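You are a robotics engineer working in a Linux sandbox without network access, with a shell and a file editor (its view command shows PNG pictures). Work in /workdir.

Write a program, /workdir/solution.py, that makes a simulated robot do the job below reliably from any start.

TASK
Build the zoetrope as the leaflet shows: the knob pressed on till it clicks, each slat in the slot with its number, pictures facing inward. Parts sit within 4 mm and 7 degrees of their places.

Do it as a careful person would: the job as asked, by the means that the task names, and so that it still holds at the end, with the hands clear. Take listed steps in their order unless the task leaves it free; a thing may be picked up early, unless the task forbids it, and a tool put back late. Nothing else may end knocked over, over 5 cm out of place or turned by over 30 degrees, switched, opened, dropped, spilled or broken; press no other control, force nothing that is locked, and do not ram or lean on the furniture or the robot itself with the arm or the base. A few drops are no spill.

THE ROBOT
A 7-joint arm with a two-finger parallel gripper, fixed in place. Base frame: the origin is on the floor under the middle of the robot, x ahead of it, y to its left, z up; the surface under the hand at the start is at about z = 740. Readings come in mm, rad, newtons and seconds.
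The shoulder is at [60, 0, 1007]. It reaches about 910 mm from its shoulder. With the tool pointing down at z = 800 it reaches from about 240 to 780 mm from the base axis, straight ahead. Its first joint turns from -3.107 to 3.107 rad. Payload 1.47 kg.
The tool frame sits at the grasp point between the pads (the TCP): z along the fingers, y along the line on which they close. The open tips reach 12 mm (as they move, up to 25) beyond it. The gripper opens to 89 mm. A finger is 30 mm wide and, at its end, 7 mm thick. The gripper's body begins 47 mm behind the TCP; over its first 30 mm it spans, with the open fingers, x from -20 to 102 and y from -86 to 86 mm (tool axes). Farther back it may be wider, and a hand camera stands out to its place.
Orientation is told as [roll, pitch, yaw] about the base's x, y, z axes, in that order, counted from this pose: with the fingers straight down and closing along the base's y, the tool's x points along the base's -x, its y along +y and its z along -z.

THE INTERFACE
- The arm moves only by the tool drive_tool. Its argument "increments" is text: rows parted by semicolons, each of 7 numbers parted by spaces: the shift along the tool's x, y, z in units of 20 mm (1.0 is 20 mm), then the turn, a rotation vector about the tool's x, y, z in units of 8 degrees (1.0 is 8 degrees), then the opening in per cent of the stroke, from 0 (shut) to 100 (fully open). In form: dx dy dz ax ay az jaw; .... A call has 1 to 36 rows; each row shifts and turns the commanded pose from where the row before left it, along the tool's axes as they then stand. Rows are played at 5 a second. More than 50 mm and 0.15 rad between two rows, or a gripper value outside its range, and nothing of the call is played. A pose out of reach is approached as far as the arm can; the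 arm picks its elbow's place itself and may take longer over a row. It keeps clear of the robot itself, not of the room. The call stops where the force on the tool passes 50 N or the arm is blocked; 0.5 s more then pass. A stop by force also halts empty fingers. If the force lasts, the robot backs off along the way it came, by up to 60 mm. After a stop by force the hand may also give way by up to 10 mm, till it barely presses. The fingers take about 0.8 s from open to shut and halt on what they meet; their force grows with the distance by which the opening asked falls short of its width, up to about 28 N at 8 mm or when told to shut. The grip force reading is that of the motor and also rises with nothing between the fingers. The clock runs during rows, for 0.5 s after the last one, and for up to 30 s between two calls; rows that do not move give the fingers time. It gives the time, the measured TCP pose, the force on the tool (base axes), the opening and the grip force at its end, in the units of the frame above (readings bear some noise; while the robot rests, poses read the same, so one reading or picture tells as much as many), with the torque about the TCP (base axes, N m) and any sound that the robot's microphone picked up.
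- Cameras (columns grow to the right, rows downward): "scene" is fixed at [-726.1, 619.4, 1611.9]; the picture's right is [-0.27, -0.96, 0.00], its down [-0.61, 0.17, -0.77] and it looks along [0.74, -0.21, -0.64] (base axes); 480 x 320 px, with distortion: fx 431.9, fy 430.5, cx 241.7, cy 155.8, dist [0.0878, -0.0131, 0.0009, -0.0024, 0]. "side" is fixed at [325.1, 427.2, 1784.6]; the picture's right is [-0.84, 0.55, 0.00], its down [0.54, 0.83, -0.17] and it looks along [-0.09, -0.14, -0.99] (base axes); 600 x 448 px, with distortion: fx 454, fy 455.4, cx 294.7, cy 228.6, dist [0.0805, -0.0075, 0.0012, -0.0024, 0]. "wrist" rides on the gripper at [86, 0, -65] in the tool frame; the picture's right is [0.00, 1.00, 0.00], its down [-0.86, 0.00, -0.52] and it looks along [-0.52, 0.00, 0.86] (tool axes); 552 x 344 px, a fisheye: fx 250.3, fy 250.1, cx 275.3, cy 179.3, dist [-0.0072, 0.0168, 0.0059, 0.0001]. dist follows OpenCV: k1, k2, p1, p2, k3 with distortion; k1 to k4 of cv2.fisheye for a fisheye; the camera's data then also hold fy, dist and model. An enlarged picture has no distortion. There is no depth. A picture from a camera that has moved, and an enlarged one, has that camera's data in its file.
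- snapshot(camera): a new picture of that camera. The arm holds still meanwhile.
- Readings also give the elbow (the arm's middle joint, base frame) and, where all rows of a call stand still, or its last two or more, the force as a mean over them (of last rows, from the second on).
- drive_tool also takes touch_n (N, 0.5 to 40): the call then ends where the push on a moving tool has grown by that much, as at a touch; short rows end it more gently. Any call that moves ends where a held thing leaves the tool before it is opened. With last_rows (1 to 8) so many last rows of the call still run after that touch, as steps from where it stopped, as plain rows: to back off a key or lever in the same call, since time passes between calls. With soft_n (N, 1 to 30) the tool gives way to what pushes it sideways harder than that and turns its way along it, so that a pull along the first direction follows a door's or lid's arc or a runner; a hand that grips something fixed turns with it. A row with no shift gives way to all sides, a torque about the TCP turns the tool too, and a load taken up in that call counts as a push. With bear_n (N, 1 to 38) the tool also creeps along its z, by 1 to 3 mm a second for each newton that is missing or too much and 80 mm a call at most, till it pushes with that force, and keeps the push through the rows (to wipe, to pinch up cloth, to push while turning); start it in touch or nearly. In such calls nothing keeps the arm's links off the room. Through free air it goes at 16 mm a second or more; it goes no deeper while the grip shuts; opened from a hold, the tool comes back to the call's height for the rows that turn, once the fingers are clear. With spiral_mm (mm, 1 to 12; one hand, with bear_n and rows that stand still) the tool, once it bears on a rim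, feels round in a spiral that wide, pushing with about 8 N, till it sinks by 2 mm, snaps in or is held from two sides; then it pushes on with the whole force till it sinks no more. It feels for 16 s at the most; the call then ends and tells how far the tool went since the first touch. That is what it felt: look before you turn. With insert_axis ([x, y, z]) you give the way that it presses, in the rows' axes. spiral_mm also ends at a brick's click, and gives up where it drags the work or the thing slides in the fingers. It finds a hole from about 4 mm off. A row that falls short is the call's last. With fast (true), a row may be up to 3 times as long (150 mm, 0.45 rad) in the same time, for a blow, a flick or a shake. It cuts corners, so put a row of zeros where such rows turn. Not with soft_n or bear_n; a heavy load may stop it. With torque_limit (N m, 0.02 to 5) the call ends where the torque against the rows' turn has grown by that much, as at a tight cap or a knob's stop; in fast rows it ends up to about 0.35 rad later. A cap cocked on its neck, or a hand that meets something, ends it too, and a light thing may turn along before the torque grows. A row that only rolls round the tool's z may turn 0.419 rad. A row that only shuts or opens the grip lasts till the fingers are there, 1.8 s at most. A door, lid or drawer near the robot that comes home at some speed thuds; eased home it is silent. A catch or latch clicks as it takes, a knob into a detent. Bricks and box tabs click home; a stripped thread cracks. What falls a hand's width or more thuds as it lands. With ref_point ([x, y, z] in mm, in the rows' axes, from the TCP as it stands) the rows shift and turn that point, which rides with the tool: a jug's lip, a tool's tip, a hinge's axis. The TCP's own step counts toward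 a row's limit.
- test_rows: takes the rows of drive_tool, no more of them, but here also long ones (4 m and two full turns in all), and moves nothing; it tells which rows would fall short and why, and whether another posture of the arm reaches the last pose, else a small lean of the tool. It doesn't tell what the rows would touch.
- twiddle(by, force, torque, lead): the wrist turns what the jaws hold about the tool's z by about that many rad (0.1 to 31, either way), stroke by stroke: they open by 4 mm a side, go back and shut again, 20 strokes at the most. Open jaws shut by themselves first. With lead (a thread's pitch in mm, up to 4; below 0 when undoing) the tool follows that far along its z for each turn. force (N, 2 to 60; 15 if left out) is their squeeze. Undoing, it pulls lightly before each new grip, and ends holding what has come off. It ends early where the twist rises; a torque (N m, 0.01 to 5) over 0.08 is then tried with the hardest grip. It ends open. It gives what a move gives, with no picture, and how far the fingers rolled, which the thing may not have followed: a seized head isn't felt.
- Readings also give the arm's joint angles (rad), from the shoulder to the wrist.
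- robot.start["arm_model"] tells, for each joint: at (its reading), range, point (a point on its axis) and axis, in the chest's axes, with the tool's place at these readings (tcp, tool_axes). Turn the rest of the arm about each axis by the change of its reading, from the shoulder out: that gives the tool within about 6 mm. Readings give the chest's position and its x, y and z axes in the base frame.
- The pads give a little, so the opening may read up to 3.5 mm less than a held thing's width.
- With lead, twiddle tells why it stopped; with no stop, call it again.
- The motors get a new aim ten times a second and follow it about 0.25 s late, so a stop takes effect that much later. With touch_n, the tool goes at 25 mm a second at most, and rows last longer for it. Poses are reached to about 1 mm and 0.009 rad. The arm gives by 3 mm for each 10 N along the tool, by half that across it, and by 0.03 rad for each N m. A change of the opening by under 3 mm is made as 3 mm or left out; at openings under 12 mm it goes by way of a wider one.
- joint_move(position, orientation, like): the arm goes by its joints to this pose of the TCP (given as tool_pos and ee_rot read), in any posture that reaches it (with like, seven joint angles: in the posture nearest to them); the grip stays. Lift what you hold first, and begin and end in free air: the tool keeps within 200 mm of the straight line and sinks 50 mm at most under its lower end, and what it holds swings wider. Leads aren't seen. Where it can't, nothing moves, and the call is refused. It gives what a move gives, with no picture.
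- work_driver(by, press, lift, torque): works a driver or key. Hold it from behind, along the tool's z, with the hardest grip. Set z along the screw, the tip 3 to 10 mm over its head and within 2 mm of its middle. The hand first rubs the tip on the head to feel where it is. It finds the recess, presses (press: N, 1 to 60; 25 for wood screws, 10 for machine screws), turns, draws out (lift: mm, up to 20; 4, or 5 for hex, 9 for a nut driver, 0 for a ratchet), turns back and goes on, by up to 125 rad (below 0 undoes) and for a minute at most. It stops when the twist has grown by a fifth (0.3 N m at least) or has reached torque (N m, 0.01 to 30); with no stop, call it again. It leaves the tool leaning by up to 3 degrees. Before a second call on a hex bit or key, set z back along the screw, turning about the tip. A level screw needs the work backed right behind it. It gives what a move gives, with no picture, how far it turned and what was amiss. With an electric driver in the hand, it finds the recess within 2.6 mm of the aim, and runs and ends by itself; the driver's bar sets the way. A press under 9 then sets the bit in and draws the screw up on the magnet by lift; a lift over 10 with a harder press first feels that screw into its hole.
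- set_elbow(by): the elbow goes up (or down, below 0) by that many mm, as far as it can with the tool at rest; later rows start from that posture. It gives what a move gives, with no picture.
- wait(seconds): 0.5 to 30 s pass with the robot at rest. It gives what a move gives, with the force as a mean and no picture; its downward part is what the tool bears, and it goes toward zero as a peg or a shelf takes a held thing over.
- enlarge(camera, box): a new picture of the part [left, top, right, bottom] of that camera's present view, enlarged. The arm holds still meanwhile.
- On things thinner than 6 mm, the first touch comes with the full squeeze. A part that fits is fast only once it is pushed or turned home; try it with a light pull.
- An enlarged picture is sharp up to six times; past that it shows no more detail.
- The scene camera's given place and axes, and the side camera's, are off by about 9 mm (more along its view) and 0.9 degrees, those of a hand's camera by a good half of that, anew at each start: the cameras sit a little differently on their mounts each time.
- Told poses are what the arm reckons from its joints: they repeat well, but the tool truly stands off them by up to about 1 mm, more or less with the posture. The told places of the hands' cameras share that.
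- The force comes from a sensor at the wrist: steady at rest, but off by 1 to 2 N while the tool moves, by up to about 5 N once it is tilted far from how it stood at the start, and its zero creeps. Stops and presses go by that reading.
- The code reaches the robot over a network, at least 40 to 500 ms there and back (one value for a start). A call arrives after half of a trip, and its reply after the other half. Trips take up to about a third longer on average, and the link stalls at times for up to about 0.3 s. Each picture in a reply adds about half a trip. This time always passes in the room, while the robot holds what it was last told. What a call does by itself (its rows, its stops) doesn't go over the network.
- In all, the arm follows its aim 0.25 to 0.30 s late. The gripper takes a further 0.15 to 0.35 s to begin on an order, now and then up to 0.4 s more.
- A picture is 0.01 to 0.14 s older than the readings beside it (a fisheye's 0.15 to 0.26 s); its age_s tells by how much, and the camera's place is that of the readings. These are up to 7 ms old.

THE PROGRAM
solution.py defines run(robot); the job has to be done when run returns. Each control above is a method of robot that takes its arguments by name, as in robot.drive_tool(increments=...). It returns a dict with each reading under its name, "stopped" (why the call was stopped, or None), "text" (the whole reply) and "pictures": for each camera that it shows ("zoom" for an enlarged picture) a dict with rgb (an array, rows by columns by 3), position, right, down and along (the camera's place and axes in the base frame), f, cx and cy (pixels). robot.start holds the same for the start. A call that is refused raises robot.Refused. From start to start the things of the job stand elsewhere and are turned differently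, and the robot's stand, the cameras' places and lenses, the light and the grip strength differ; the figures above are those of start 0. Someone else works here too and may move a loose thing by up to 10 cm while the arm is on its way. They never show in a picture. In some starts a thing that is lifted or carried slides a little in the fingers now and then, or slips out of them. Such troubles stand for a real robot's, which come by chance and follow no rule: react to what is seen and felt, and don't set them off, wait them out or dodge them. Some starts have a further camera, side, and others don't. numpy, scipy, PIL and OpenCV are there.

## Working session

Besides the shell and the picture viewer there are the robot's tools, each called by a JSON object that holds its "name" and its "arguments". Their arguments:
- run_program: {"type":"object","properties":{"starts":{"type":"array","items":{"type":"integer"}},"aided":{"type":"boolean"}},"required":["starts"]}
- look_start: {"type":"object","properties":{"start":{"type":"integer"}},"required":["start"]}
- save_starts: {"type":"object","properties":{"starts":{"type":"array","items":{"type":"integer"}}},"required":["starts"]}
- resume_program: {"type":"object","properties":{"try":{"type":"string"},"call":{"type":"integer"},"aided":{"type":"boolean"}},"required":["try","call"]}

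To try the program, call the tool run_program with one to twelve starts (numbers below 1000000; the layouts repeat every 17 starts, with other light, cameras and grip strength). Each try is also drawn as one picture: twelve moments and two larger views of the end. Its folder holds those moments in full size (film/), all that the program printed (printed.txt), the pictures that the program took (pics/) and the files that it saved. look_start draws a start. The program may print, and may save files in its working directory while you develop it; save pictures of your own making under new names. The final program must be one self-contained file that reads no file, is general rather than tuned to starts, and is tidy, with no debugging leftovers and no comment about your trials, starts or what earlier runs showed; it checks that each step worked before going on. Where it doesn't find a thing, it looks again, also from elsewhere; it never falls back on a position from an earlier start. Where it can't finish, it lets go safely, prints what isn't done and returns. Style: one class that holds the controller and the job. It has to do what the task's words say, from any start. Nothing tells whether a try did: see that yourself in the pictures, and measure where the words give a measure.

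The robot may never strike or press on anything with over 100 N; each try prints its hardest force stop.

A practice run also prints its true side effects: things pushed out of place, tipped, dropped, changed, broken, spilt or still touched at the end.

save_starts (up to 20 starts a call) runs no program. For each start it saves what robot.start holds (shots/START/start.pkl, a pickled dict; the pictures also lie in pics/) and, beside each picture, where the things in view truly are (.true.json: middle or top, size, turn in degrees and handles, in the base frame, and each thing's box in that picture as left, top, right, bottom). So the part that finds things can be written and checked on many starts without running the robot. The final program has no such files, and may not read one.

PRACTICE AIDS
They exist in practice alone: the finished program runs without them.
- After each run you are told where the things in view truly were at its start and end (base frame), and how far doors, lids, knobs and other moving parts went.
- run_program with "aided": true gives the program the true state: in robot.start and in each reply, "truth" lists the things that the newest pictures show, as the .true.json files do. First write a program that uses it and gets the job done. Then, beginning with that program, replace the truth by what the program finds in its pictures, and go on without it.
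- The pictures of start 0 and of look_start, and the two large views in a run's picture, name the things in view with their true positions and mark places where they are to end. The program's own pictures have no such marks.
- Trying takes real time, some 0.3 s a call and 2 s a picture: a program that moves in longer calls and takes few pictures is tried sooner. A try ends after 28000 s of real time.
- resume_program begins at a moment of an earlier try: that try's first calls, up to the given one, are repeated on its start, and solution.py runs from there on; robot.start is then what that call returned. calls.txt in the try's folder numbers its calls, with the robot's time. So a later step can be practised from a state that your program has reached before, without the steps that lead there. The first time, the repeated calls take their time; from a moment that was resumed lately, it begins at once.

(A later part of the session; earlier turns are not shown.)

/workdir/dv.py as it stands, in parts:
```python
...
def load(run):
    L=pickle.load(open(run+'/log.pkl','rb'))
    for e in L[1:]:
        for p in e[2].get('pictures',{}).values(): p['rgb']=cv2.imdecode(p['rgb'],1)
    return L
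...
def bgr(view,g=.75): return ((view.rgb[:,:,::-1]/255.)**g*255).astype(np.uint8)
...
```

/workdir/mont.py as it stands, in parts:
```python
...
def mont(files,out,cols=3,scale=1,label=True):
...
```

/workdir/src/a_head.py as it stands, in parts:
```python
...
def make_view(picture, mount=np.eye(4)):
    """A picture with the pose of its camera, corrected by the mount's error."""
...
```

```bash
cd /workdir && cat src/b_arm.py src/c_class.py
```

```text
# The arm and the gripper

def tool_pose(position, heading, lean=0.):
    """Fingers down and the camera toward the heading, then the fingers swung toward it by lean."""
    return pose(position, turn((heading + np.pi) * UP) @ FINGERS_DOWN @ turn([0, lean, 0]))


def to_polar(tool):
    """Radius, azimuth, height, swing and heading: paths in these keep the last joint in its range."""
    offset = tool[:3, 3] - SHOULDER
    azimuth = bearing_of(offset)
    rotation = turn(-azimuth * UP) @ tool[:3, :3]
    swing = unit(np.cross(rotation[:, 2], UP)) * np.arccos(np.clip(-rotation[2, 2], -1, 1))
    heading = bearing_of(turn(-swing) @ rotation[:, 0])
    return np.r_[np.hypot(*offset[:2]), azimuth, tool[2, 3], swing[:2], heading]


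def from_polar(polar):
    radius, azimuth, height, *swing, heading = polar
    rotation = turn(azimuth * UP) @ turn([*swing, 0]) @ tool_pose((0, 0, 0), heading)[:3, :3]
    return pose(SHOULDER * [1, 1, 0] + radius * level(azimuth) + height * UP, rotation)


def reachable(tool, spare=0):
    wrist = tool[:3, 3] - WRIST_BACK * tool[:3, 2] - SHOULDER
    x, y, z = wrist @ tool[:3, :3]
    return (np.hypot(z, np.hypot(x, y) - WRIST_OFFSET) < ARM_LENGTH - spare
            and abs(np.arctan2(y, x)) < HEADING_LIMIT and abs(to_polar(tool)[5]) < HEADING_LIMIT
            and np.hypot(*wrist[:2]) > 215 and np.hypot(*(tool[:3, 3] - SHOULDER)[:2]) > 200)


def fingertips(opening):
    """How far the tips stand beyond the TCP."""
    return np.sqrt(55 ** 2 - (opening / 2 - 8.9) ** 2) - 30


def hand_points(opening, closed=None):
    """Points over the gripper's underside in the tool's frame, from an opening down to a closed one."""
    closed = opening if closed is None else closed
    tips = max(fingertips(opening), fingertips(closed))
    points = [grid(np.linspace(-20, 102, 16), np.linspace(-86, 86, 22), [-47]),
              grid([102], np.linspace(-48, 48, 13), [-65, -85, -105])]
    for side in (-1, 1):
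        points.append(grid(np.linspace(-16, 16, 7), side * np.linspace(closed / 2, opening / 2 + 7, 4), [tips]))
        for back, thickness in ((12, 8), (21, 14), (30, 20), (40, 31), (50, 42)):
            across = side * (opening / 2 + np.linspace(0, thickness, 4))
            points.append(grid(np.linspace(-18, 18, 5), across, [tips - back]))
    for back in (77, 110, 150, 200):
        points.append([55 * level(angle) - back * UP for angle in np.arange(36) * np.pi / 18])
    return np.vstack(points)


def pieces_of(name):
    """Points round each convex piece of a thing, in its own frame."""
    if name not in ROUND:
        return [grid(*(np.linspace(-size / 2, size / 2, count) for size, count in zip(SLAT, (5, 2, 9))))]
    cylinders = ROUND[name][0] + BULK.get(name, [])
    return [np.array([radius * level(angle) + height * UP for height in ends
                      for angle in np.linspace(0, 2 * np.pi, int(radius) + 8)]) for radius, *ends in cylinders]


def width_of(name):
    return 2 * ROUND[name][0][-1][0] if name in ROUND else SLAT[1]


def between_pads(hold, name):
    """A thing's pose in the tool's frame once the pads have centred and squared it."""
    if name in ROUND:
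        square = np.cross(hold[:3, 2], unit(hold[:3, 2] * [1, 0, 1]))
    else:
        square = np.cross(hold[:3, 1], [0, np.sign(hold[1, 1]), 0])
    return pose(hold[:3, 3] * [1, 0, 1], turn(square) @ hold[:3, :3])


def slat_grip(side, lean):
    """The tool's pose in a slat's frame when it holds it by its upper end."""
    return tool_pose((SLAT[2] / 2 - SLAT_OVERLAP) * UP, side, lean) @ pose(-fingertips(SLAT[1]) * UP)


def reading_pose(reading):
    return pose(reading['tool_pos'], Rotation.from_euler('xyz', reading['ee_rot']).as_matrix() @ FINGERS_DOWN)


class ZoetropeBuilder:
    """The controller and the job."""

    def __init__(self, robot):
        self.robot = robot
        self.reading = robot.start
        self.tool = reading_pose(robot.start)
        self.opening = STROKE
        self.lens = robot.start['pictures']['wrist']
        self.told_camera = inverse(self.tool) @ camera_frame(self.lens)
        self.mount = np.eye(4)
        self.mat = self.mat_half = None
        self.things = {}
        self.held = self.hold = None
        self.band = self.glyphs = None
        self.done = []

    # Moving

    def drive(self, frames=(), rest=2, pace=45, **options):
        """Plays straight moves through the frames. Tells whether the arm got to the end."""
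        rows, last = [], self.tool
        for frame in frames:
            step = inverse(last) @ frame
            shift, spin = step[:3, 3], turn_vector(step[:3, :3])
            count = int(max(np.linalg.norm(shift) / pace, np.linalg.norm(spin) / .14)) + 1
            rows += [np.r_[shift @ turn(spin * row / count) / 20, spin / DEGREE / 8] / count for row in range(count)]
            last = frame
        jaw = np.clip(100 * self.opening / STROKE, 0, 100)
        rows = [' '.join(f'{value:.5f}' for value in (*row, jaw)) for row in rows + [np.zeros(6)] * rest]
        for first in range(0, len(rows), 36):
            self.reading = self.robot.drive_tool(increments=';'.join(rows[first:first + 36]), **options)
            if self.reading['stopped'] or 'out of reach' in self.reading['text']:
                self.tool = reading_pose(self.reading)
                return False
        self.tool = last
        return True

    def set_opening(self, opening):
        self.opening = opening
        self.drive(rest=4)

    def ground(self, points):
        """The level of the mat or the table under the points."""
        on_mat = (np.abs(carry(inverse(self.mat), points)[..., :2]) < self.mat_half).all(-1)
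        return self.mat[2, 3] - MAT_THICKNESS * ~on_mat

    def relief(self, margin, without=()):
        """A function that gives the height of what stands under points, all things widened by the margin."""
        cell, extent = 2, 700
        into_mat = inverse(self.mat)
        outward, along = np.mgrid[-extent:extent:cell, -extent:extent:cell]
        on_mat = (abs(outward) < self.mat_half[0] + 2) & (abs(along) < self.mat_half[1] + 2)
        leaflet = np.minimum((outward - self.mat_half[0] - 35 + margin) * 1.45, 230)
        heights = np.maximum(MAT_THICKNESS * on_mat, leaflet) + self.mat[2, 3] - MAT_THICKNESS
        for name, frame in self.things.items():
            if name in without or name == self.held:
                continue
            for points in pieces_of(name):
                points = carry(frame, points)
                cells = (carry(into_mat, points)[:, 1::-1] + extent) / cell
                hull = cv2.convexHull(np.rint(cells).astype(np.int32))
                mask = cv2.fillConvexPoly(np.zeros(heights.shape, np.uint8), hull, 1)
                cv2.polylines(mask, [hull], True, 1, max(round(2 * margin / cell), 1))
                heights[(mask > 0) & (heights < points[:, 2].max())] = points[:, 2].max()

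        def under(points):
            cells = np.rint((carry(into_mat, points)[:, :2] + extent) / cell).astype(int)
            return heights[tuple(np.clip(cells, 0, len(heights) - 1).T)]
        return under

    @staticmethod
    def clearance(tool, points, under):
        points = carry(tool, points)
        return (points[:, 2] - under(points)).min()

    def travel(self, goal):
        """Goes to a pose over everything that is in the way."""
        points = hand_points(self.opening)
        if self.held:
            points = np.vstack([points, carry(self.hold, np.vstack(pieces_of(self.held)))])
        under = self.relief(20)
        for _ in range(3):
            first = to_polar(self.tool)
            change = to_polar(goal) - first
            sweep = abs(change[1]) + abs(change[5]) + np.hypot(*change[3:5])
            count = int(max(np.hypot(change[0], change[1] * first[0]) / 38, sweep / .13)) + 1
            frames = [from_polar(first + change * step / count) for step in range(count + 1)]
            lifts = np.array([max(18 - self.clearance(frame, points, under), 0) for frame in frames])
            lifts = np.minimum(np.maximum.accumulate(lifts), np.maximum.accumulate(lifts[::-1])[::-1])
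            path = [raised(frame, lift) for frame, lift in zip(frames, lifts)]
            self.drive(path[int(lifts[0] < 1):] + [goal] * int(lifts[-1] > 0), rest=3)
            if distance(reading_pose(self.reading), goal) < 3:
                return
        raise Unfinished('the arm cannot get to a pose that it needs')

    def take_posture(self):
        """Brings the arm to its elbow-up posture, high over the table."""
        azimuth = bearing_of(self.mat[:3, 3] - SHOULDER)
        start = bearing_of(self.tool[:3, 3] - SHOULDER)
        for angle, radius in product((start, azimuth), (420, 360)):
            goal = from_polar([radius, angle, self.mat[2, 3] + 290, 0, 0, 0])
            angles = Rotation.from_matrix(goal[:3, :3] @ FINGERS_DOWN).as_euler('xyz')
            try:
                self.reading = self.robot.joint_move(position=goal[:3, 3].tolist(), orientation=angles.tolist(),
                                                     like=[angle, -.3, 0, 2.1, 0, 1.3, 0])
            except self.robot.Refused:
                continue
            self.tool = reading_pose(self.reading) if self.reading['stopped'] else goal
            return

    # Looking

    def look(self, target, radius):
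        """An enlarged picture of a ball round the target, from where the hand is."""
        local = carry(inverse(self.tool @ self.told_camera @ self.mount), target)
        angle = np.arctan2(np.hypot(*local[:2]), local[2])
        middle = np.array([self.lens['cx'], self.lens['cy']]) + self.lens['f'] * angle * unit(local[:2])
        half = max(self.lens['f'] * np.arctan(radius / np.linalg.norm(local)), 40)
        size = np.array(self.lens['rgb'].shape[1::-1])
        box = np.r_[np.clip(middle - half, 0, size - 40), np.clip(middle + half, 40, size)]
        reply = self.robot.enlarge(camera='wrist', box=[int(value) for value in box])
        return make_view(reply['pictures']['zoom'], self.mount)

    def look_from(self, eye, target, radius):
        """Takes the camera as near to the eye as it can, with the target clear of the fingers, and looks."""
        camera = self.told_camera @ self.mount
        points, under = hand_points(self.opening), self.relief(20)
        now, radial = to_polar(self.tool), level(bearing_of(eye - SHOULDER))
        options = []
        for away, up in ((0, 0), (-30, 0), (30, 0), (0, 40), (-70, 0), (70, 0), (-40, 70), (-130, 40)):
            place = eye + away * radial + up * UP
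            width = np.arctan(radius / np.linalg.norm(target - place))
            for heading, lean in product(np.arange(-150, 151, 15) * DEGREE, np.array([0, 15, 30, 42]) * DEGREE):
                tool = tool_pose(place, bearing_of(radial) + heading, lean) @ pose(-camera[:3, 3])
                x, y, z = carry(inverse(tool @ camera), target)
                misfit = (max(abs(np.arctan2(x, z)) + width - 50 * DEGREE, 0)
                          + max(abs(np.arctan2(y, z) + 12 * DEGREE) + width - 27 * DEGREE, 0))
                if reachable(tool, 5) and self.clearance(tool, points, under) > 18:
                    change = to_polar(tool) - now
                    motion = abs(change[5]) + 2 * np.hypot(*change[3:5])
                    options.append((25 * misfit + motion + np.hypot(away, up) / 12, tool))
            if options and min(cost for cost, _ in options) < 2.5:
                break
        if not options:
            raise Unfinished('no place for the camera')
        self.travel(min(options, key=lambda option: option[0])[1])
        return self.look(target, radius)

    def find_mat_roughly(self):
        """Finds the mat with the fixed cameras."""
        for camera in ('scene', 'side'):
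            picture = self.robot.start['pictures'].get(camera)
            if picture:
                found = find_mat([make_view(picture)], TABLE_LEVEL + MAT_THICKNESS)
                if found:
                    self.mat, self.mat_half = found
                    return
        raise Unfinished('the mat is not in sight')

    def find_base_roughly(self):
        for along in (0, 200, -200):
            target = carry(self.mat, [0, along, 0])
            view = self.look_from(target + 360 * UP, target, 190)
            for patch in blobs(is_red(view.rgb), 5):
                points = on_level(view, patch, self.mat[2, 3] + 9)[:, :2].astype(np.float32)
                centre, radius = cv2.minEnclosingCircle(points)
                if 50 < radius < 75 and cv2.contourArea(cv2.convexHull(points)) > 2.3 * radius ** 2:
                    return pose([*centre, self.mat[2, 3]])
        raise Unfinished('the base is not in sight')

    def calibrate(self):
        """Measures the base and the camera's mount together, from several sides."""
        base = self.things['base'] = self.find_base_roughly()
        tip = carry(base, SPINDLE_TOP * UP)
        views = []
        for heading, lean, spot in ((-110, 0, (0, 0, 62)), (0, 0, (65, -65, 70)), (0, 0, (65, 65, 70)),
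                                    (0, 32, (10, 0, 70)), (0, 0, (0, 0, 62)), (110, 0, (0, 0, 62))):
            tool = tool_pose(tip, bearing_of(tip - SHOULDER) + heading * DEGREE, lean * DEGREE) @ pose(-np.array(spot))
            while not reachable(tool) and np.linalg.norm(tool[:3, 3] - tip) < 200:
                tool = pose(-10 * level(bearing_of(tip - SHOULDER))) @ tool
            self.travel(tool)
            views.append(self.look(carry(base, 45 * UP), 85))
        self.things['base'] = fit_mount(base, views, self.mount)
        self.note('cal', self.things['base'][:3, 3], self.mount[:3, 3], support('base', self.things['base'], views))
        return support('base', self.things['base'], views)[0] > .65
```

```bash
cd /workdir && cat src/d_job.py src/z_dev.py src/x_full.py dv.py mont.py
```

```text
    def note(self, *words):
        pass

    # Finding the kit

    def survey(self, outward=0):
        stations = [carry(self.mat, [outward, along, 0]) for along in (-285, -95, 95, 285)]
        if np.linalg.norm(stations[0] - self.tool[:3, 3]) > np.linalg.norm(stations[-1] - self.tool[:3, 3]):
            stations.reverse()
        return [self.look_from(station + 380 * UP, station, 215) for station in stations]

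    def find(self, names):
        """Looks the table over for these things, from other places while any is missing."""
        for name in names:
            self.things.pop(name, None)
        for outward in (0, -90, 70):
            views = self.survey(outward)
            if len(names) > len(STACK):
                self.mat, self.mat_half = find_mat(views, self.things['base'][2, 3])
            missing = [name for name in names if name not in self.things]
            if 'turntable' in missing:
                self.find_turntable(views)
            if 'turntable' not in self.things:
                continue
            if any(name in SLATS for name in missing):
                self.find_slats(views, [name for name in SLATS if name in missing])
            if any(name in SMALL_PARTS for name in missing):
                self.find_parts(views, [name for name in SMALL_PARTS if name in missing])
            if all(name in self.things for name in names):
                return
        raise Unfinished(f'not found: {[name for name in names if name not in self.things]}')

    def find_turntable(self, views):
        table = rough_turntable(views, self.mat, self.mat_half)
        if table is not None:
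            self.things['turntable'] = table
            if not self.measure_loose_turntable():
                del self.things['turntable']

    def measure_loose_turntable(self):
        """Measures the turntable on the mat from above, and learns its numbers."""
        centre = self.things['turntable'][:3, 3]
        view = self.look_from(centre + 240 * UP, centre, 118)
        table = rough_turntable([view], self.mat, self.mat_half)
        if table is None:
            return False
        for _ in range(2):
            table = turn_to_numbers(view, table)
            score, table = settle('turntable', table, [view], [5, 5, .01, .001, .001, .05], (span(6), span(6), [0]))
        self.note('turntable', table[:3, 3], bearing_of(table[:3, 0]) / DEGREE - 90, score)
        self.things['turntable'] = table
        if score < .6 or not within(view, project(view, carry(table, pieces_of('turntable')[-1]))).all():
            return False
        self.band, self.glyphs = number_band(view, table), table_glyphs(view, table)
        return True

    def above_holders(self, points, _view):
        return points[:, 2] > self.mat[2, 3] + 15

    def find_slats(self, views, names):
        """Looks at the face of every unknown slat and reads its number."""
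        under = self.relief(8, without=SMALL_PARTS)
        places = [frame for score, frame in scan_slats(views, self.mat, self.mat_half)
                  if score > .25 and under(frame[None, :3, 3])[0] < self.mat[2, 3] + 5][:len(names) + 3]
        likely, spare = places[:len(names)], places[len(names):]
        self.things.update({f'unread {index}': frame for index, frame in enumerate(likely)})
        found = []
        while len(found) < len(names) and likely + spare:
            queue = likely or spare
            frame = queue.pop(int(np.argmin([distance(frame, self.tool) for frame in queue])))
            target = carry(frame, 14 * UP)
            view = self.look_from(target - 125 * frame[:3, 1] + 165 * UP, target, 56)
            score, frame = settle('slat', frame, [view], [2, 2, .01, .003, .003, .02],
                                  (span(26, 1.3), span(10, .8), [0]), self.above_holders)
            likeness = [(slat_glyph(view, frame) * self.glyphs[SLATS.index(name)]).sum() for name in names]
            self.note('slat face', names[np.argmax(likeness)], frame[:3, 3], score, np.sort(likeness)[-2:])
            if score > .5 and max(likeness) > .7 and all(distance(frame, other) > 30 for other, _ in found):
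                found.append((frame, likeness))
        self.things = {name: frame for name, frame in self.things.items() if not name.startswith('unread')}
        if found:
            for row, column in zip(*linear_sum_assignment([likeness for _, likeness in found], maximize=True)):
                self.things[names[column]] = found[row][0]

    def find_parts(self, views, names):
        """Gives each of the small parts the place that fits it best."""
        under, places = self.relief(5), []
        sightings = [(strength, place, view) for view in views
                     for strength, place in standing_out(view, raised(self.mat, 5), self.mat_half + [35, 90])]
        for _, place, view in sorted(sightings, key=lambda sighting: -sighting[0]):
            ray = place + np.outer(np.linspace(0, .25, 30), view.frame[:3, 3] - place)
            if (ray[:, 2] > under(ray) - 2).all() and all(np.linalg.norm(place - other) > 7 for other in places):
                places.append(place)
        finds = []
        for place, name in product(places[:24], names):
            seen = showing(views, place)
            if seen:
                score, frame = search_part(name, place, seen, self.mat[2, 3] - np.array([0, MAT_THICKNESS]))
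                colours = [colour_fits(name, colour) for colour in colour_of(name, frame, seen)]
                finds.append((score * (.2 + .8 * np.mean(colours or [0])), name, frame))
        spots, table = [], {}
        for score, name, frame in sorted(finds, key=lambda find: -find[0]):
            if score > .3:
                near = [index for index, spot in enumerate(spots) if np.hypot(*(spot - frame[:3, 3])[:2]) < 14]
                if not near:
                    spots.append(frame[:3, 3])
                table.setdefault((near[0] if near else len(spots) - 1, name), (score, frame))
        scores = np.array([[table.get((spot, name), [0])[0] for name in names] for spot in range(len(spots))])
        for spot, column in zip(*linear_sum_assignment(scores.reshape(-1, len(names)), maximize=True)):
            if scores[spot, column]:
                self.things[names[column]] = table[spot, names[column]][1]
                self.note('part', names[column], scores[spot, column], self.things[names[column]][:3, 3], tilt_of(self.things[names[column]]) / DEGREE, len(places))

    # Taking hold

    def measure_loose(self, name, views):
        """Measures a loose round thing in close pictures. Tells whether it is still there."""
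        frame = self.things[name]
        if name == 'turntable':
            score, frame = settle(name, frame, views, [2, 2, .3, .003, .003, .02], (span(5), span(5), [0]))
        else:
            floor = frame[2, 3] - depth_of(name, frame[:3, :3])
            levels = self.mat[2, 3] - np.array([0, 4.5, MAT_THICKNESS]) if len(views) == 1 else floor + span(3, 1.5)
            score, frame = search_part(name, frame[:3, 3], views, levels, 8 if len(views) == 1 else 4.8)
            if not any(colour_fits(name, colour) for colour in colour_of(name, frame, views)):
                score = 0
            if name != 'knob' and frame[2, 2] < 0:
                frame = frame @ pose(rotation=turn([np.pi, 0, 0]))
            upright = pose([*frame[:2, 3], self.mat[2, 3] + depth_of(name, np.eye(3))])
            if tilt_of(frame) < 20 * DEGREE and distance(upright, frame) < 6:
                level_score, upright = settle(name, upright, views, [2, 2, .03, 1e-4, 1e-4, 1e-4], (span(3), span(3), [0]))
                if level_score > score - .06 > 0:
                    score, frame = level_score, upright
        last = support(name, frame, views[-1:])[0]
        self.note('loose', name, len(views), frame[:3, 3], tilt_of(frame) / DEGREE, score, last)
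        if min(score, last) < .42:
            return False
        self.things[name] = frame
        return True

    def seat_of(self, name):
        """The height of a stacked thing's origin."""
        heights = [depth_of(other, np.eye(3)) + depth_of(other, FINGERS_DOWN) for other in STACK[:STACK.index(name)]]
        return self.things['base'][2, 3] + BOSS_TOP + sum(heights) + depth_of(name, np.eye(3))

    def on_spindle(self, name, yaw, height=None):
        return pose([*self.things['base'][:2, 3], self.seat_of(name) if height is None else height], turn(yaw * UP))

    def plan_placing(self, name, hold, under=None):
        """The best yaw for a held part on the spindle, with its cost; None if there is none."""
        tip = self.things['base'][2, 3] + SPINDLE_TOP + depth_of(name, np.eye(3))
        outward = bearing_of(self.things['base'][:3, 3] - SHOULDER)
        options = []
        for yaw in np.arange(24) * np.pi / 12:
            low, high = (self.on_spindle(name, yaw, height) @ inverse(hold) for height in (None, tip + HOVER))
            if reachable(low, 5) and reachable(high, 5):
                cost = .15 * abs(to_polar(high)[5] - to_polar(self.tool)[5]) + .1 * abs(to_polar(high)[5])
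                if name == 'turntable':
                    cost += 2 * abs(wrap(yaw - outward + 105 * DEGREE))
                if under:
                    cost += max(-self.clearance(raised(low, 15), hand_points(width_of(name) + GAP), under), 0) / 5
                options.append((cost, yaw))
        return min(options, default=None)

    def plan_grasp(self, name):
        """The best pose in which to shut the fingers on a round thing."""
        frame, width = self.things[name], width_of(name)
        _, bottom, top = ROUND[name][0][-1]
        under, points = self.relief(3, without=[name]), hand_points(width + GAP, width)
        sides = [frame] if name in ('knob', 'turntable') else [frame, frame @ pose(rotation=turn([np.pi, 0, 0]))]
        line = np.outer(np.linspace(max(bottom, -top), top, 9), UP)
        now, options = to_polar(self.tool), []
        for side, heading, lean in product(sides, np.arange(24) * np.pi / 12, np.arange(-72, 33, 8) * DEGREE):
            rise = bearing_of(side[2, :2]) if tilt_of(side) > DEGREE else 0
            aimed = side @ tool_pose((0, 0, 0), rise + heading, lean)
            if aimed[2, 2] > -np.cos(52 * DEGREE):
                continue
            offset = np.clip(-22 * aimed[2, 0], -8, 8)
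            for depth in np.arange(top + 5, 0, -1.):
                tool = aimed @ pose([-offset, 0, depth - fingertips(width)])
                if not (reachable(tool, 3) and reachable(raised(tool, 40), 3)):
                    break
                if self.clearance(tool, points, under) > 2:
                    touch = carry(inverse(tool) @ side, line)
                    covered = np.mean((abs(touch[:, 0]) < 14) & (touch[:, 2] < fingertips(width) - .5))
                    crowded = self.clearance(raised(tool, 12), hand_points(width + GAP + 8), under) < 4
                    cost = (4 * (1 - covered) + abs(lean) + 4 * max(LEAST_LEAN - lean, 0) + 3 * (lean < LEAST_LEAN)
                            + .5 * np.arccos(-tool[2, 2]) + abs(tool[2, 1]) + crowded
                            + .15 * abs(to_polar(tool)[5] - now[5]) + .05 * abs(to_polar(tool)[5]))
                    options.append((cost, tool, side, lean))
                    break
        best = None
        for cost, tool, side, lean in sorted(options, key=lambda option: option[0])[:40]:
            placing = self.plan_placing(name, inverse(tool) @ side) if lean >= LEAST_LEAN else (0, None)
            if placing and (best is None or cost + placing[0] < best[0]):
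                best = cost + placing[0], tool, side, lean
        if best is None:
            raise Unfinished(f'no way to take the {name}')
        self.note('grasp', name, best[0], 'lean', best[3] / DEGREE, to_polar(best[1])[[0, 2]], to_polar(best[1])[3:] / DEGREE)
        return best[1], best[2]

    def take(self, name, tool, frame, width):
        """Comes down on a thing from above, shuts the fingers and lifts it."""
        self.drive([raised(tool, self.tool[2, 3] - tool[2, 3])], rest=1)
        if not self.drive([tool], pace=4, touch_n=5) and self.tool[2, 3] > tool[2, 3] + 2.5:
            self.drive([raised(self.tool, 40)])
            return False
        opening = self.opening
        self.set_opening(0)
        tool = reading_pose(self.reading)
        self.note('shut', name, self.reading['opening'], self.reading['finger_force'], self.reading['wrist_force'])
        if not width - 4.5 < self.reading['opening'] < width + 2.5:
            self.set_opening(opening)
            self.drive([raised(self.tool, 40)])
            return False
        self.held, self.hold = name, between_pads(inverse(tool) @ frame, name)
        return self.drive([raised(self.tool, 32)], pace=12, rest=1)

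    def pick_round(self, name):
        """Takes a round thing, having measured it from above and again from the hand's place over it."""
        for _ in range(5):
            if name == 'turntable':
                views, there = [], self.measure_loose_turntable()
            else:
                centre = self.things[name][:3, 3]
                views = [self.look_from(centre + 175 * UP, centre, 45)]
                there = self.measure_loose(name, views)
            if there:
                self.opening = width_of(name) + GAP
                tool, frame = self.plan_grasp(name)
            while there and len(views) < 4:
                self.travel(raised(tool, 40))
                views.append(self.look(frame[:3, 3], 105 if name == 'turntable' else 45))
                there = self.measure_loose(name, views)
                if there:
                    tool, frame = self.plan_grasp(name)
                    step = inverse(self.tool) @ raised(tool, 40)
                    if np.linalg.norm(step[:3, 3]) < 15 and np.linalg.norm(turn_vector(step[:3, :3])) < .3:
                        if self.take(name, tool, frame, width_of(name)):
                            return
                        break
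            if not there:
                self.find([name])
        raise Unfinished(f'the {name} could not be taken')

    def let_go(self, opening, rise):
        if self.held:
            self.things[self.held] = self.tool @ self.hold
        self.held = None
        self.set_opening(opening)
        self.drive([raised(self.tool, rise)], pace=20, rest=3)

    # The stack

    def measure_hold(self, view):
        """Measures how a round thing sits in the fingers. Tells whether it is there."""
        name, tool = self.held, reading_pose(self.reading)
        frame = tool @ self.hold
        square = pose(rotation=turn(bearing_of(self.hold[1, :2]) * UP - np.pi / 2 * UP))
        fits = [settle(name, frame @ square @ pose(rotation=turn([0, slip, 0])), [view],
                       [1, .1, 1, .002, .1, .01 if name == 'turntable' else 1e-4], (span(6), [0], span(8)))
                for slip in np.array([0, -8, 8, -18, 18]) * DEGREE]
        score, frame = max(fits, key=lambda found: found[0])
< truncated lines 264-296 >
...self.drive([at(tip + HOVER), at(tip + 4)], pace=20, rest=3)
            entered = self.drive([at(tip - 5)], pace=1.5, rest=0, touch_n=6)
            self.note('enter', name, entered, (reading_pose(self.reading) @ self.hold)[2, 3] - tip, self.reading['wrist_force'], self.reading['text'][-200:] if not entered else '')
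            if entered or (self.tool @ self.hold)[2, 3] < tip - 3:
                break
            self.drive([raised(self.tool, HOVER)])
        else:
            raise Unfinished(f'the {name} does not go onto the spindle')
        lowest, under, points = self.seat_of(name), self.relief(2), hand_points(width_of(name) + 6, width_of(name))
        lowest += max(2.5 - self.clearance(at(lowest), points, under), 0)
        if name == 'knob':
            self.drive(rest=12, bear_n=36, insert_axis=(-self.tool[2, :3]).tolist())
            self.note('press', self.reading['text'])
            self.tool = reading_pose(self.reading)
        else:
            self.drive([at(lowest + .5)], pace=4, touch_n=9)
        self.note('down', name, (reading_pose(self.reading) @ self.hold)[2, 3] - self.seat_of(name), self.reading['wrist_force'], self.reading['stopped'])
        self.let_go(width_of(name) + 6, tip - foot + 45 - self.tool[2, 3])
        return True

    def height_on_spindle(self, name):
        """How far over its seat a part sits on the spindle; None if it is not there."""
        seat = self.on_spindle(name, 0)
        if name == 'turntable':
            view = self.look(seat[:3, 3], 115)
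            seat = turn_to_numbers(view, seat, self.band)
        else:
            view = self.look(seat[:3, 3] + 8 * UP, 45)
        score, frame = settle(name, seat, [view], [.05, .05, 2, .005, .005, .02 if name == 'turntable' else 1e-4],
                              ([0], [0], np.arange(-2, 25, .7)))
        self.note('seated', name, score, frame[:3, 3] - seat[:3, 3], tilt_of(frame) / DEGREE)
        if score < .4:
            return None
        self.things[name] = frame
        return frame[2, 3] - seat[2, 3]

    def stand_up(self, name):
        """Sets a part that was taken lying down upright on a free spot of the mat."""
        under, wide = self.relief(3), self.relief(48)
        points = np.vstack([hand_points(width_of(name) + 8, width_of(name))])
        spots = carry(self.mat, grid(*(span(size - 50, 15) for size in self.mat_half), [0]))
        spots = spots[wide(spots) < self.mat[2, 3] + 1]
        options = []
        for spot in sorted(spots, key=lambda spot: np.linalg.norm(spot - self.tool[:3, 3]))[:12]:
            for heading, lean in product(np.arange(24) * np.pi / 12, np.array([-30, -26, -22, -18]) * DEGREE):
                tool = tool_pose(spot, heading, lean) @ pose(-self.hold[:3, 3])
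                rest = depth_of(name, (tool @ self.hold)[:3, :3]) + .5
                fall = max(2.5 - self.clearance(raised(tool, rest), points, under), 0)
                tool = raised(tool, rest + fall)
                if reachable(tool, 5) and reachable(raised(tool, 40), 5):
                    cost = fall / 20 + tilt_of(tool @ self.hold) + .05 * abs(to_polar(tool)[5] - to_polar(self.tool)[5])
                    options.append((cost, fall, tool))
        if not options:
            raise Unfinished(f'no free spot to stand the {name} on')
        _, fall, tool = min(options, key=lambda option: option[0])
        self.note('stand up', name, fall, tilt_of(tool @ self.hold) / DEGREE)
        self.travel(raised(tool, 30))
        self.drive([raised(tool, 6)], pace=10, rest=0, touch_n=4) and self.drive([tool], pace=2, touch_n=4)
        self.let_go(width_of(name) + 8, 40)

    def stack(self, name):
        for _ in range(6):
            self.pick_round(name)
            if np.arctan2(self.hold[0, 2], -self.hold[2, 2]) < LEAST_LEAN - DEGREE:
                self.stand_up(name)
                continue
            if self.thread(name):
                height = self.height_on_spindle(name)
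                if height is not None:
                    return
            raise Unfinished(f'the {name} is lost')
        raise Unfinished(f'the {name} is not on the spindle')

    # The slats

    def slot(self, name, turned=0.):
        table = self.things['turntable']
        return self.on_spindle('turntable', bearing_of(table[:3, 0]) + turned, table[2, 3]) @ slot_frame(SLATS.index(name) + 1)

    def plan_slat(self, name, turned=0.):
        """How to hold a slat so that both its holder and its slot are in reach; None if they are not."""
        options = []
        for side, lean in product((0, np.pi), np.array([0, 6, 12, 18, 24]) * DEGREE):
            grip = slat_grip(side, lean)
            start, end = self.things[name] @ grip, self.slot(name, turned) @ grip
            if all(reachable(tool, 4) for tool in (start, raised(start, 105), end, raised(end, SLAT_HOVER))):
                swing = abs(to_polar(start)[5] - to_polar(end)[5]) + abs(to_polar(start)[5] - to_polar(self.tool)[5])
                options.append((10 * lean + .2 * swing, grip))
        return min(options, key=lambda option: option[0], default=(0, None))[1]

    def measure_turntable(self, view):
        table = turn_to_numbers(view, self.on_spindle('turntable', 0, self.things['turntable'][2, 3]), self.band)
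        score, table = settle('turntable', table, [view], [1, 1, .01, 1e-4, 1e-4, .01], (span(2), span(2), [0]),
                              lambda points, _: np.hypot(*(points - table[:3, 3])[:, :2].T) > 30)
        self.note('table', score, table[:3, 3] - self.things['turntable'][:3, 3], wrap(bearing_of(table[:3, 0]) - bearing_of(self.things['turntable'][:3, 0])) / DEGREE)
        if score > .3:
            self.things['turntable'] = table
            self.things['base'][:2, 3] = table[:2, 3]
            self.things.update({name: self.slot(name) for name in SLATS if name in self.done})
        return score > .3

    def look_at_drum(self):
        centre = self.things['turntable'][:3, 3]
        view = self.look_from(centre + 270 * UP, centre + 30 * UP, 112)
        self.measure_turntable(view)
        return view

    def bring_slot_into_reach(self, name):
        """Turns the drum by a seated slat till this slot, and as many as may be of the next, can be reached."""
        waiting = [name] + [other for other in SLAT_ORDER if other not in self.done and other != name]
        for _ in range(4):
            if self.plan_slat(name) is not None:
                return

            def merit(angle):
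                served = [self.plan_slat(other, angle) is not None for other in waiting[:6]]
                return (served + [False]).index(False) - .2 * abs(angle)

            wanted = max(span(180, 10) * DEGREE, key=merit)
            wanted += np.sign(wanted) * 5 * DEGREE
            arcs = []
            for handle, side in product(set(self.done) & set(SLATS), (0, np.pi)):
                arc = []
                for angle in np.linspace(0, wanted, int(abs(wanted) / (3 * DEGREE)) + 2):
                    tool = self.slot(handle, angle) @ slat_grip(side, 0)
                    if not reachable(raised(tool, 45), 4):
                        break
                    arc.append(tool)
                arcs.append((len(arc), handle, arc))
            length, handle, arc = max(arcs, key=lambda option: option[:2], default=(0, None, None))
            if length < 2:
                break
            self.note('turn', wanted / DEGREE, handle, length * 3)
            self.opening = SLAT_OPENING
            self.travel(raised(arc[0], 45))
            if self.drive([arc[0]], pace=4, touch_n=5):
                self.set_opening(0)
                self.drive(arc[1:], rest=3)
                self.note('turned', self.reading['wrist_force'], self.reading['stopped'])
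                self.things['turntable'] = self.tool @ inverse(arc[0]) @ self.things['turntable']
            self.let_go(SLAT_OPENING, 45)
            self.look_at_drum()
        raise Unfinished(f'the slot of {name} is out of reach')

    def pick_slat(self, name):
        for _ in range(4):
            grip = self.plan_slat(name)
            self.opening = SLAT_OPENING + 4
            self.travel(raised(self.things[name] @ grip, 50))
            view = self.look(carry(self.things[name], 18 * UP), 48)
            score, frame = settle('slat', self.things[name], [view], [2, 2, .01, .02, .003, .03],
                                  (span(5), span(5, .7), [0]), self.above_holders)
            self.note('slat', name, score, (frame[:3, 3] - self.things[name][:3, 3]) @ frame[:3, :3], turn_vector(self.things[name][:3, :3].T @ frame[:3, :3]) / DEGREE)
            if score < .45:
                self.find([name])
                continue
            self.things[name] = frame
            if self.take(name, frame @ grip, frame, SLAT[1]):
                return
        raise Unfinished(f'{name} could not be taken')

    def insert(self, name):
        for attempt in range(3):
            self.travel(raised(self.slot(name) @ inverse(self.hold), SLAT_HOVER))
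            self.measure_turntable(self.look(self.things['turntable'][:3, 3], 118))
            tool = reading_pose(self.reading)
            view = self.look(carry(tool @ self.hold, [0, 0, 10]), 52)
            score, frame = settle('slat', tool @ self.hold, [view], [1, .1, 1, .005, .03, .005], (span(4), [0], span(8)))
            hold = inverse(tool) @ frame
            self.note('hold', name, score, (hold[:3, 3] - self.hold[:3, 3]), turn_vector(hold[:3, :3] @ self.hold[:3, :3].T) / DEGREE)
            seated = self.slot(name) @ inverse(self.hold)
            self.drive([raised(seated, SLAT_HOVER)], rest=1)
            self.drive([raised(seated, 19)], pace=20, rest=2)
            self.drive([raised(seated, -1.5)], pace=2, touch_n=8)
            short = self.reading['tool_pos'][2] - seated[2, 3]
            self.note('insert', name, short, self.reading['wrist_force'], self.reading['stopped'])
            if short < 3:
                self.tool = reading_pose(self.reading)
                self.let_go(SLAT_OPENING, 50)
                self.things[name] = self.slot(name)
                view = self.look(carry(self.things[name], 18 * UP), 48)
                return
            self.drive([raised(seated, SLAT_HOVER)], pace=20)
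        raise Unfinished(f'{name} does not go into its slot')

    def build(self):
        self.find_mat_roughly()
        self.take_posture()
        self.calibrate()
        self.find(STACK + SLATS)
        for name in STACK:
            self.stack(name)
            self.done.append(name)
        self.look_at_drum()
        for name in SLAT_ORDER:
            self.bring_slot_into_reach(name)
            self.pick_slat(name)
            self.insert(name)
            self.done.append(name)
        self.look_at_drum()


import pickle as _pk, traceback as _tb, time as _time
np.set_printoptions(precision=2, suppress=True, linewidth=200)
class Logged:
    def __init__(s, robot):
        s.r = robot; s.start = robot.start; s.Refused = robot.Refused; s.log = [('start', {}, dict(robot.start), '')]; s.tag = ''
    def __getattr__(s, name):
        def call(**k):
            r = getattr(s.r, name)(**k); d = dict(r)
            d['pictures'] = {c: dict(p, rgb=cv2.imencode('.png', p['rgb'], [cv2.IMWRITE_PNG_COMPRESSION, 1])[1]) for c, p in r.get('pictures', {}).items()}
            s.log.append((name, k, d, s.tag)); return r
        return call
    def save(s): _pk.dump(s.log, open('log.pkl', 'wb'))
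def _fmt(w):
    if isinstance(w, (float, np.floating)): return '%.2f' % w
    return str(w)
def devrun(robot, body):
    L = Logged(robot); b = ZoetropeBuilder(L); notes = []
    def note(*w):
        notes.append('[%d] ' % (len(L.log) - 1) + ' '.join(_fmt(x) for x in w)); L.notes = notes
    b.note = note; t0 = _time.time()
    try: body(b); res = 'FINISHED'
    except Unfinished as e: res = 'UNFINISHED ' + str(e)
    except Exception: res = 'CRASH ' + _tb.format_exc()[-700:]
    for i, e in enumerate(L.log):
        if e[2].get('stopped') and 'touch' not in e[2]['stopped']: notes.append('[%d] STOP %s' % (i, e[2]['stopped']))
        for l in e[2].get('text', '').split('\n'):
            if 'sound' in l or 'heard' in l or 'reach' in l: notes.append('[%d] TEXT %s' % (i, l))
    notes.sort(key=lambda n: int(n[1:n.index(']')]))
    open('notes.txt', 'w').write('\n'.join(notes + [res]) + '\n'); L.save(); print(res, 'real %.0f s' % (_time.time() - t0))

def run(robot): devrun(robot, lambda b: b.build())
import pickle,glob,json,time,re,sys
from lib import *
from mont import mont
np.set_printoptions(precision=2,suppress=True,linewidth=200)
WORDS='one two three four five six seven eight nine ten eleven twelve'.split()
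NM={'collar':'thrust collar','bearing':'ball bearing','weight':'hub weight','sleeve':'spacer sleeve','turntable':'slotted turntable'}
def truth(s):
    T={}
    for f in glob.glob(f'shots/{s%17}/pics/*.true.json'):
        for t in json.load(open(f))['things']: T[t['name']]=t
    return T
def load(run):
    L=pickle.load(open(run+'/log.pkl','rb'))
    for e in L[1:]:
        for p in e[2].get('pictures',{}).values(): p['rgb']=cv2.imdecode(p['rgb'],1)
    return L
def views(L,pat,mount=np.eye(4)): return [make_view(p,mount) for e in L[1:] if re.fullmatch(pat,e[3]) for p in e[2].get('pictures',{}).values()]
def calib(L):
    V=views(L,'cal')[-6:]; mount=np.eye(4)
    p=blobs(is_red(V[4].rgb),5)[0]; c=on_level(V[4],p,758).mean(0)
    return mount,fit_mount(pose([*c[:2],749]),V,mount)
def bgr(view,g=.75): return ((view.rgb[:,:,::-1]/255.)**g*255).astype(np.uint8)
def draw(view,items,scale=2,crop=None,keep=None):
    im=cv2.resize(bgr(view),None,fx=scale,fy=scale,interpolation=cv2.INTER_CUBIC)
    for name,fr in items:
        for u,v in outline(name,fr,view,keep)[1]:
            if abs(u)<1e4 and abs(v)<1e4: cv2.circle(im,(int((u+.5)*scale),int((v+.5)*scale)),1,(255,0,255),-1)
    if crop is not None:
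        c=(project(view,items[0][1][:3,3])+.5)*scale; im=cv2.getRectSubPix(im,(crop,crop),tuple(map(float,c)))
    return im
def startof(run): return int(re.search(r'start(\d+)',run).group(1))
import sys,cv2,numpy as np
def mont(files,out,cols=3,scale=1,label=True):
    ims=[]
    for f in files:
        im=cv2.imread(f) if isinstance(f,str) else f
        if scale!=1: im=cv2.resize(im,None,fx=scale,fy=scale,interpolation=cv2.INTER_CUBIC if scale>1 else cv2.INTER_AREA)
        im=im.copy()
        if label and isinstance(f,str): cv2.putText(im,f.split('/')[-1][:-4],(3,14),0,0.5,(255,0,255),1)
        ims.append(im)
    h=max(i.shape[0] for i in ims); w=max(i.shape[1] for i in ims)
    ims=[cv2.copyMakeBorder(i,0,h-i.shape[0],0,w-i.shape[1],0) for i in ims]
    while len(ims)%cols: ims.append(np.zeros_like(ims[0]))
    cv2.imwrite(out,np.vstack([np.hstack(ims[i:i+cols]) for i in range(0,len(ims),cols)]))
if __name__=='__main__':
    mont(sys.argv[4:],sys.argv[1],int(sys.argv[2]),float(sys.argv[3]))
```

```bash
cd /workdir && sed -n 250,300p src/d_job.py; cat runs/009_start7/notes.txt; ls runs/009_start7; ls runs/009_start7/film
```

```text
        self.set_opening(opening)
        self.drive([raised(self.tool, rise)], pace=20, rest=3)

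    # The stack

    def measure_hold(self, view):
        """Measures how a round thing sits in the fingers. Tells whether it is there."""
        name, tool = self.held, reading_pose(self.reading)
        frame = tool @ self.hold
        square = pose(rotation=turn(bearing_of(self.hold[1, :2]) * UP - np.pi / 2 * UP))
        fits = [settle(name, frame @ square @ pose(rotation=turn([0, slip, 0])), [view],
                       [1, .1, 1, .002, .1, .01 if name == 'turntable' else 1e-4], (span(6), [0], span(8)))
                for slip in np.array([0, -8, 8, -18, 18]) * DEGREE]
        score, frame = max(fits, key=lambda found: found[0])
        hold = inverse(tool) @ frame @ inverse(square)
        self.note('hold', name, score, (hold[:3, 3] - self.hold[:3, 3]), turn_vector(hold[:3, :3] @ self.hold[:3, :3].T) / DEGREE)
        if score > .45:
            self.hold = hold
        return score > .45

    def measure_spindle(self, view):
        base = self.things['base']
        score, base = settle('base', base, [view], [1, 1, .001, 1e-5, 1e-5, 1e-5], (span(3, .5), span(3, .5), [0]),
                             lambda points, _: points[:, 2] > base[2, 3] + SPINDLE_TOP - 12)
        self.note('spindle', score, base[:3, 3] - self.things['base'][:3, 3])
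        if score > .5:
            self.things['base'] = base

    def thread(self, name):
        """Puts the held part on the spindle and lets it go."""
        foot = depth_of(name, np.eye(3))
        tip = self.things['base'][2, 3] + SPINDLE_TOP + foot
        _, yaw = self.plan_placing(name, self.hold, self.relief(3, without=['base']))
        for attempt in range(4):
            self.travel(self.on_spindle(name, yaw, tip + HOVER) @ inverse(self.hold))
            if name == 'turntable':
                view = self.look(carry(self.tool, [35, 0, 30]), 75)
            else:
                view = self.look(self.on_spindle(name, yaw, tip + HOVER / 2 - 2)[:3, 3], 42)
                self.measure_spindle(view)
            if not self.measure_hold(view):
                return False

            def at(height):
                return self.on_spindle(name, yaw, height) @ inverse(self.hold)

            self.drive([at(tip + HOVER), at(tip + 4)], pace=20, rest=3)
            entered = self.drive([at(tip - 5)], pace=1.5, rest=0, touch_n=6)
            self.note('enter', name, entered, (reading_pose(self.reading) @ self.hold)[2, 3] - tip, self.reading['wrist_force'], self.reading['text'][-200:] if not entered else '')
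            if entered or (self.tool @ self.hold)[2, 3] < tip - 3:
                break
[15] cal [382.86 382.06 748.89] [-1.1  -1.62 -0.94] [0.88]
[25] turntable [205.02 587.81 770.89] -134.71 0.92
[27] slat face slat 8 [ 71.57 452.6  788.89] 0.19 [0.54 0.56]
[29] slat face slat 1 [211.45 313.11 788.89] 0.14 [0.4  0.62]
[31] slat face slat 3 [372.15 165.85 788.89] 0.97 [0.86 0.97]
[33] slat face slat 10 [417.2  120.39 788.89] 0.97 [0.71 0.91]
[35] slat face slat 5 [462.22  75.21 788.89] 0.98 [0.87 0.97]
[37] slat face slat 8 [507.63  29.85 788.89] 0.97 [0.9  0.97]
[39] slat face slat 4 [585.17 107.67 788.89] 0.97 [0.73 0.97]
[41] slat face slat 1 [494.76 197.9  788.89] 0.98 [0.68 0.97]
[43] slat face slat 11 [572.58 276.02 788.89] 0.98 [0.73 0.88]
[45] slat face slat 2 [617.83 231.1  788.89] 0.98 [0.81 0.96]
[47] slat face slat 7 [662.91 185.56 788.89] 0.98 [0.74 0.98]
[49] slat face slat 6 [527.34 321.35 788.89] 0.99 [0.9  0.98]
[51] slat face slat 12 [540.15 152.89 788.9 ] 0.97 [0.68 0.87]
[53] slat face slat 1 [138.05 385.56 788.89] 0.18 [0.41 0.62]
[55] slat face slat 4 [132.45 454.33 788.89] 0.06 [0.23 0.23]
[55] part collar 0.96 [296.95 443.37 755.29] 1.98 18
[55] part bearing 0.96 [232.84 376.82 754.6 ] 6.97 18
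[55] part weight 0.93 [ 95.21 397.17 755.82] 1.97 18
[55] part sleeve 0.92 [308.23 492.73 756.63] 0.24 18
[55] part knob 0.88 [391.15 533.37 767.1 ] 2.63 18
[65] slat face slat 9 [449.62 243.44 788.89] 0.98 [0.95]
[67] loose collar 1 [297.38 443.31 753.89] 0.00 0.99 0.99
[67] grasp collar 1.71 lean 0.00 [502.86 775.85] [ 0.    0.   -1.83]
[69] loose collar 2 [297.25 443.19 753.93] 0.00 0.98 0.97
[69] grasp collar 0.91 lean 0.00 [502.7  775.89] [ 0.    0.   -1.84]
[72] shut collar 0.00 22.90 [-0.1, 0.2, 0.0]
[76] loose collar 1 [304.47 450.51 755.45] 88.53 0.31 0.31
[84] part collar 0.94 [236.91 444.24 754.45] 0.93 23
[86] loose collar 1 [237.19 443.46 753.89] 0.00 0.99 0.99
[86] grasp collar 0.94 lean 0.00 [477.55 775.85] [ 0.    0.   -8.22]
[88] loose collar 2 [236.96 443.26 753.93] 0.00 0.96 0.97
[88] grasp collar 0.95 lean 0.00 [477.28 775.89] [0.   0.   6.76]
[91] shut collar 22.10 27.90 [-0.1, 0.0, 0.2]
[94] spindle 0.59 [-0.07 -0.26 -0.  ]
[94] hold collar 0.68 [ 0.24  0.94 -0.14] [0.05 0.07 0.  ]
[96] enter collar True -5.11 [0.1, 0.1, 0.0] 
[97] down collar 11.29 [-0.2, 0.3, -0.3] None
[100] seated collar 0.73 [ 0.14 -0.08  0.85] 0.17
[102] loose bearing 1 [233.89 376.62 753.39] 0.00 0.99 0.99
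[102] grasp bearing 1.40 lean 0.00 [414.83 775.74] [ 0.   -0.    9.78]
[104] loose bearing 2 [233.78 376.58 753.44] 0.00 0.94 0.89
[104] grasp bearing 1.36 lean 0.00 [414.75 775.78] [ 0.   -0.    9.77]
[107] shut bearing 25.60 27.90 [-0.1, -0.1, 0.0]
[110] spindle 0.58 [0.17 0.31 0.  ]
[110] hold bearing 0.83 [0.23 0.63 0.12] [-0.   -0.27 -0.  ]
[112] enter bearing True -6.77 [-0.2, 0.3, -0.6] 
[113] down bearing 1.93 [-0.4, -0.1, -0.4] None
[116] seated bearing 0.75 [ 0.24 -0.13  0.64] 0.48
[118] turntable [205.33 587.81 770.89] -134.71 0.91
[118] grasp turntable 0.25 lean 0.00 [605.51 783.55] [ 0.01 -0.01 -0.83]
[120] loose turntable 1 [205.47 587.53 770.71] 0.15 0.81 0.81
[120] grasp turntable 0.22 lean 0.00 [605.3  783.37] [ 0.03 -0.15 -0.84]
[123] shut turntable 28.80 27.70 [-0.4, -0.5, 0.2]
[126] hold turntable 0.74 [0.1  0.57 0.07] [-0.03  0.2  -0.24]
[128] enter turntable True -6.75 [-0.4, 0.3, -2.5] 
[129] down turntable 0.25 [-0.5, 2.5, -1.1] None
[132] seated turntable 0.68 [-0.07 -0.15 -0.42] 0.35
[134] loose weight 1 [ 95.28 396.71 753.9 ] 0.00 0.98 0.98
[134] grasp weight 0.95 lean 0.00 [398.27 774.32] [ 0.   -0.   20.08]
[136] loose weight 2 [ 95.24 396.51 753.94] 0.00 0.95 0.94
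[136] grasp weight 0.98 lean 0.00 [398.08 774.36] [-0.    0.    5.08]
[139] shut weight 44.00 27.90 [-0.3, -0.4, 0.0]
[142] spindle 0.36 [ 0.01 -0.18 -0.  ]
[142] hold weight 0.85 [ 0.08  0.84 -0.46] [ 0.08  0.03 -0.01]
[144] enter weight True -6.50 [-0.5, 0.0, -1.4] 
[145] down weight 0.51 [-1.0, -0.4, 2.5] None
[148] seated weight 0.69 [ 0.19 -0.11  1.2 ] 0.42
[150] loose sleeve 1 [308.52 492.83 755.89] 0.00 0.98 0.98
[150] grasp sleeve 1.88 lean 8.00 [551.96 778.11] [  -7.6     2.5  -108.24]
[152] loose sleeve 2 [308.5  492.83 755.9 ] 0.00 0.90 0.83
[152] grasp sleeve 1.18 lean 0.00 [551.94 775.9 ] [   0.     -0.   -108.24]
[155] shut sleeve 17.30 27.90 [-0.6, 0.0, 0.0]
[158] spindle 0.71 [ 0.03 -0.25 -0.  ]
[158] hold sleeve 0.51 [-6.74 -0.71  4.59] [-0.03 -3.14  0.  ]
[160] enter sleeve True -4.70 [-1.1, -1.3, 3.9] 
[161] down sleeve 20.14 [-0.4, -0.1, 0.2] stopped in row 3: the force on the tool changed by as much as was asked; the commanded pose now lies on the row's line, as far along as the tool got
[161] STOP stopped in row 3: the force on the tool changed by as much as was asked; the commanded pose now lies on the row's line, as far along as the tool got
[164] seated sleeve 0.13 [-0.   -0.    8.68] 0.01
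UNFINISHED the sleeve is lost
calls.txt
film
film.png
log.pkl
notes.txt
pics
printed.txt
solution.py
00_0s.png
01_16s.png
02_35s.png
03_53s.png
04_71s.png
05_90s.png
06_133s.png
07_159s.png
08_196s.png
09_231s.png
10_274s.png
11_322s.png
```

```bash
cd /workdir && cat > t1.py <<'EOF'
from dv import *
L=load('runs/009_start7')
ims=[]
for i in (94,110,126,142,158,164):
    p=L[i][2]['pictures']['zoom']; v=make_view(p); ims.append(bgr(v)); print(i,L[i][1],p['rgb'].shape,p['f'])
mont(ims,'v/m.png',3,1)
print(L[160][2]['text']); print(L[161][2]['text']); print(L[162][2]['text'])
EOF
python3 t1.py; tail -30 runs/009_start7/calls.txt | cut -c1-150
```

```text
94 {'camera': 'wrist', 'box': [201, 140, 351, 289]} (552, 552, 3) 832.5
110 {'camera': 'wrist', 'box': [202, 140, 351, 289]} (552, 552, 3) 838.2
126 {'camera': 'wrist', 'box': [125, 18, 428, 321]} (552, 552, 3) 334.6
142 {'camera': 'wrist', 'box': [200, 140, 352, 292]} (552, 552, 3) 817.5
158 {'camera': 'wrist', 'box': [201, 146, 351, 296]} (552, 552, 3) 824.3
164 {'camera': 'wrist', 'box': [205, 143, 347, 285]} (552, 552, 3) 886.6
t: 316.8
tool_pos: [386.0, 375.1, 891.5]
ee_rot: [-0.002, 0.058, 2.092]
wrist_force: [-1.1, -1.3, 3.9]
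ft_torque: [-0.03, 0.0, 0.02]
opening: 17.3
finger_force: 27.6
joint angles: [1.189, 0.197, -0.326, 2.033, 0.01, 0.939, 1.908]
elbow: [115.1, 92.0, 1284.9]
joints allow a turn about the tool's z of: [1.222, -5.061]
chest position: [0.0, -0.2, 1007.0]
chest axes: [[1.0, 0.0, 0.0001], [0.0, 1.0, 0.0001], [-0.0001, -0.0001, 1.0]]
t: 318.1
tool_pos: [386.0, 375.5, 891.0]
ee_rot: [-0.007, 0.052, 2.093]
wrist_force: [-0.4, -0.1, 0.2]
ft_torque: [0.03, -0.07, 0.0]
opening: 16.8
finger_force: 27.5
joint angles: [1.185, 0.194, -0.323, 2.042, 0.012, 0.927, 1.908]
elbow: [114.9, 91.0, 1285.1]
joints allow a turn about the tool's z of: [1.222, -5.061]
chest position: [0.1, -0.1, 1007.0]
chest axes: [[1.0, 0.0, 0.0], [0.0, 1.0, 0.0], [0.0, 0.0, 1.0]]
stopped in row 3: the force on the tool changed by as much as was asked; the commanded pose now lies on the row's line, as far along as the tool got
t: 320.0
tool_pos: [386.0, 374.5, 890.9]
ee_rot: [-0.004, 0.059, 2.093]
wrist_force: [-0.2, -0.1, -0.3]
mean force: [-0.39, 0.0, -0.18]
ft_torque: [0.0, -0.02, -0.01]
opening: 24.0
finger_force: 0.1
joint angles: [1.185, 0.195, -0.325, 2.037, 0.005, 0.935, 1.911]
elbow: [115.0, 91.9, 1284.9]
joints allow a turn about the tool's z of: [1.222, -5.061]
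chest position: [0.1, -0.1, 1007.0]
chest axes: [[1.0, 0.0, 0.0], [0.0, 1.0, 0.0], [0.0, 0.0, 1.0]]
135 268.6 s drive_tool
136 268.7 s enlarge
137 271.2 s drive_tool
138 274.3 s drive_tool
139 276.2 s drive_tool
140 277.7 s drive_tool
141 281.3 s drive_tool
142 281.4 s enlarge
143 283.6 s drive_tool
144 285.4 s drive_tool
145 288.1 s drive_tool
146 289.8 s drive_tool
147 291.7 s drive_tool
148 291.9 s enlarge
149 295.9 s drive_tool
150 296.1 s enlarge
151 300.8 s drive_tool
152 300.9 s enlarge
153 303.1 s drive_tool
154 306.4 s drive_tool
155 308.5 s drive_tool
156 310.0 s drive_tool
157 312.4 s drive_tool
158 312.5 s enlarge
159 314.7 s drive_tool
160 316.8 s drive_tool
161 318.1 s drive_tool
162 320.0 s drive_tool
163 321.5 s drive_tool
164 321.6 s enlarge
```

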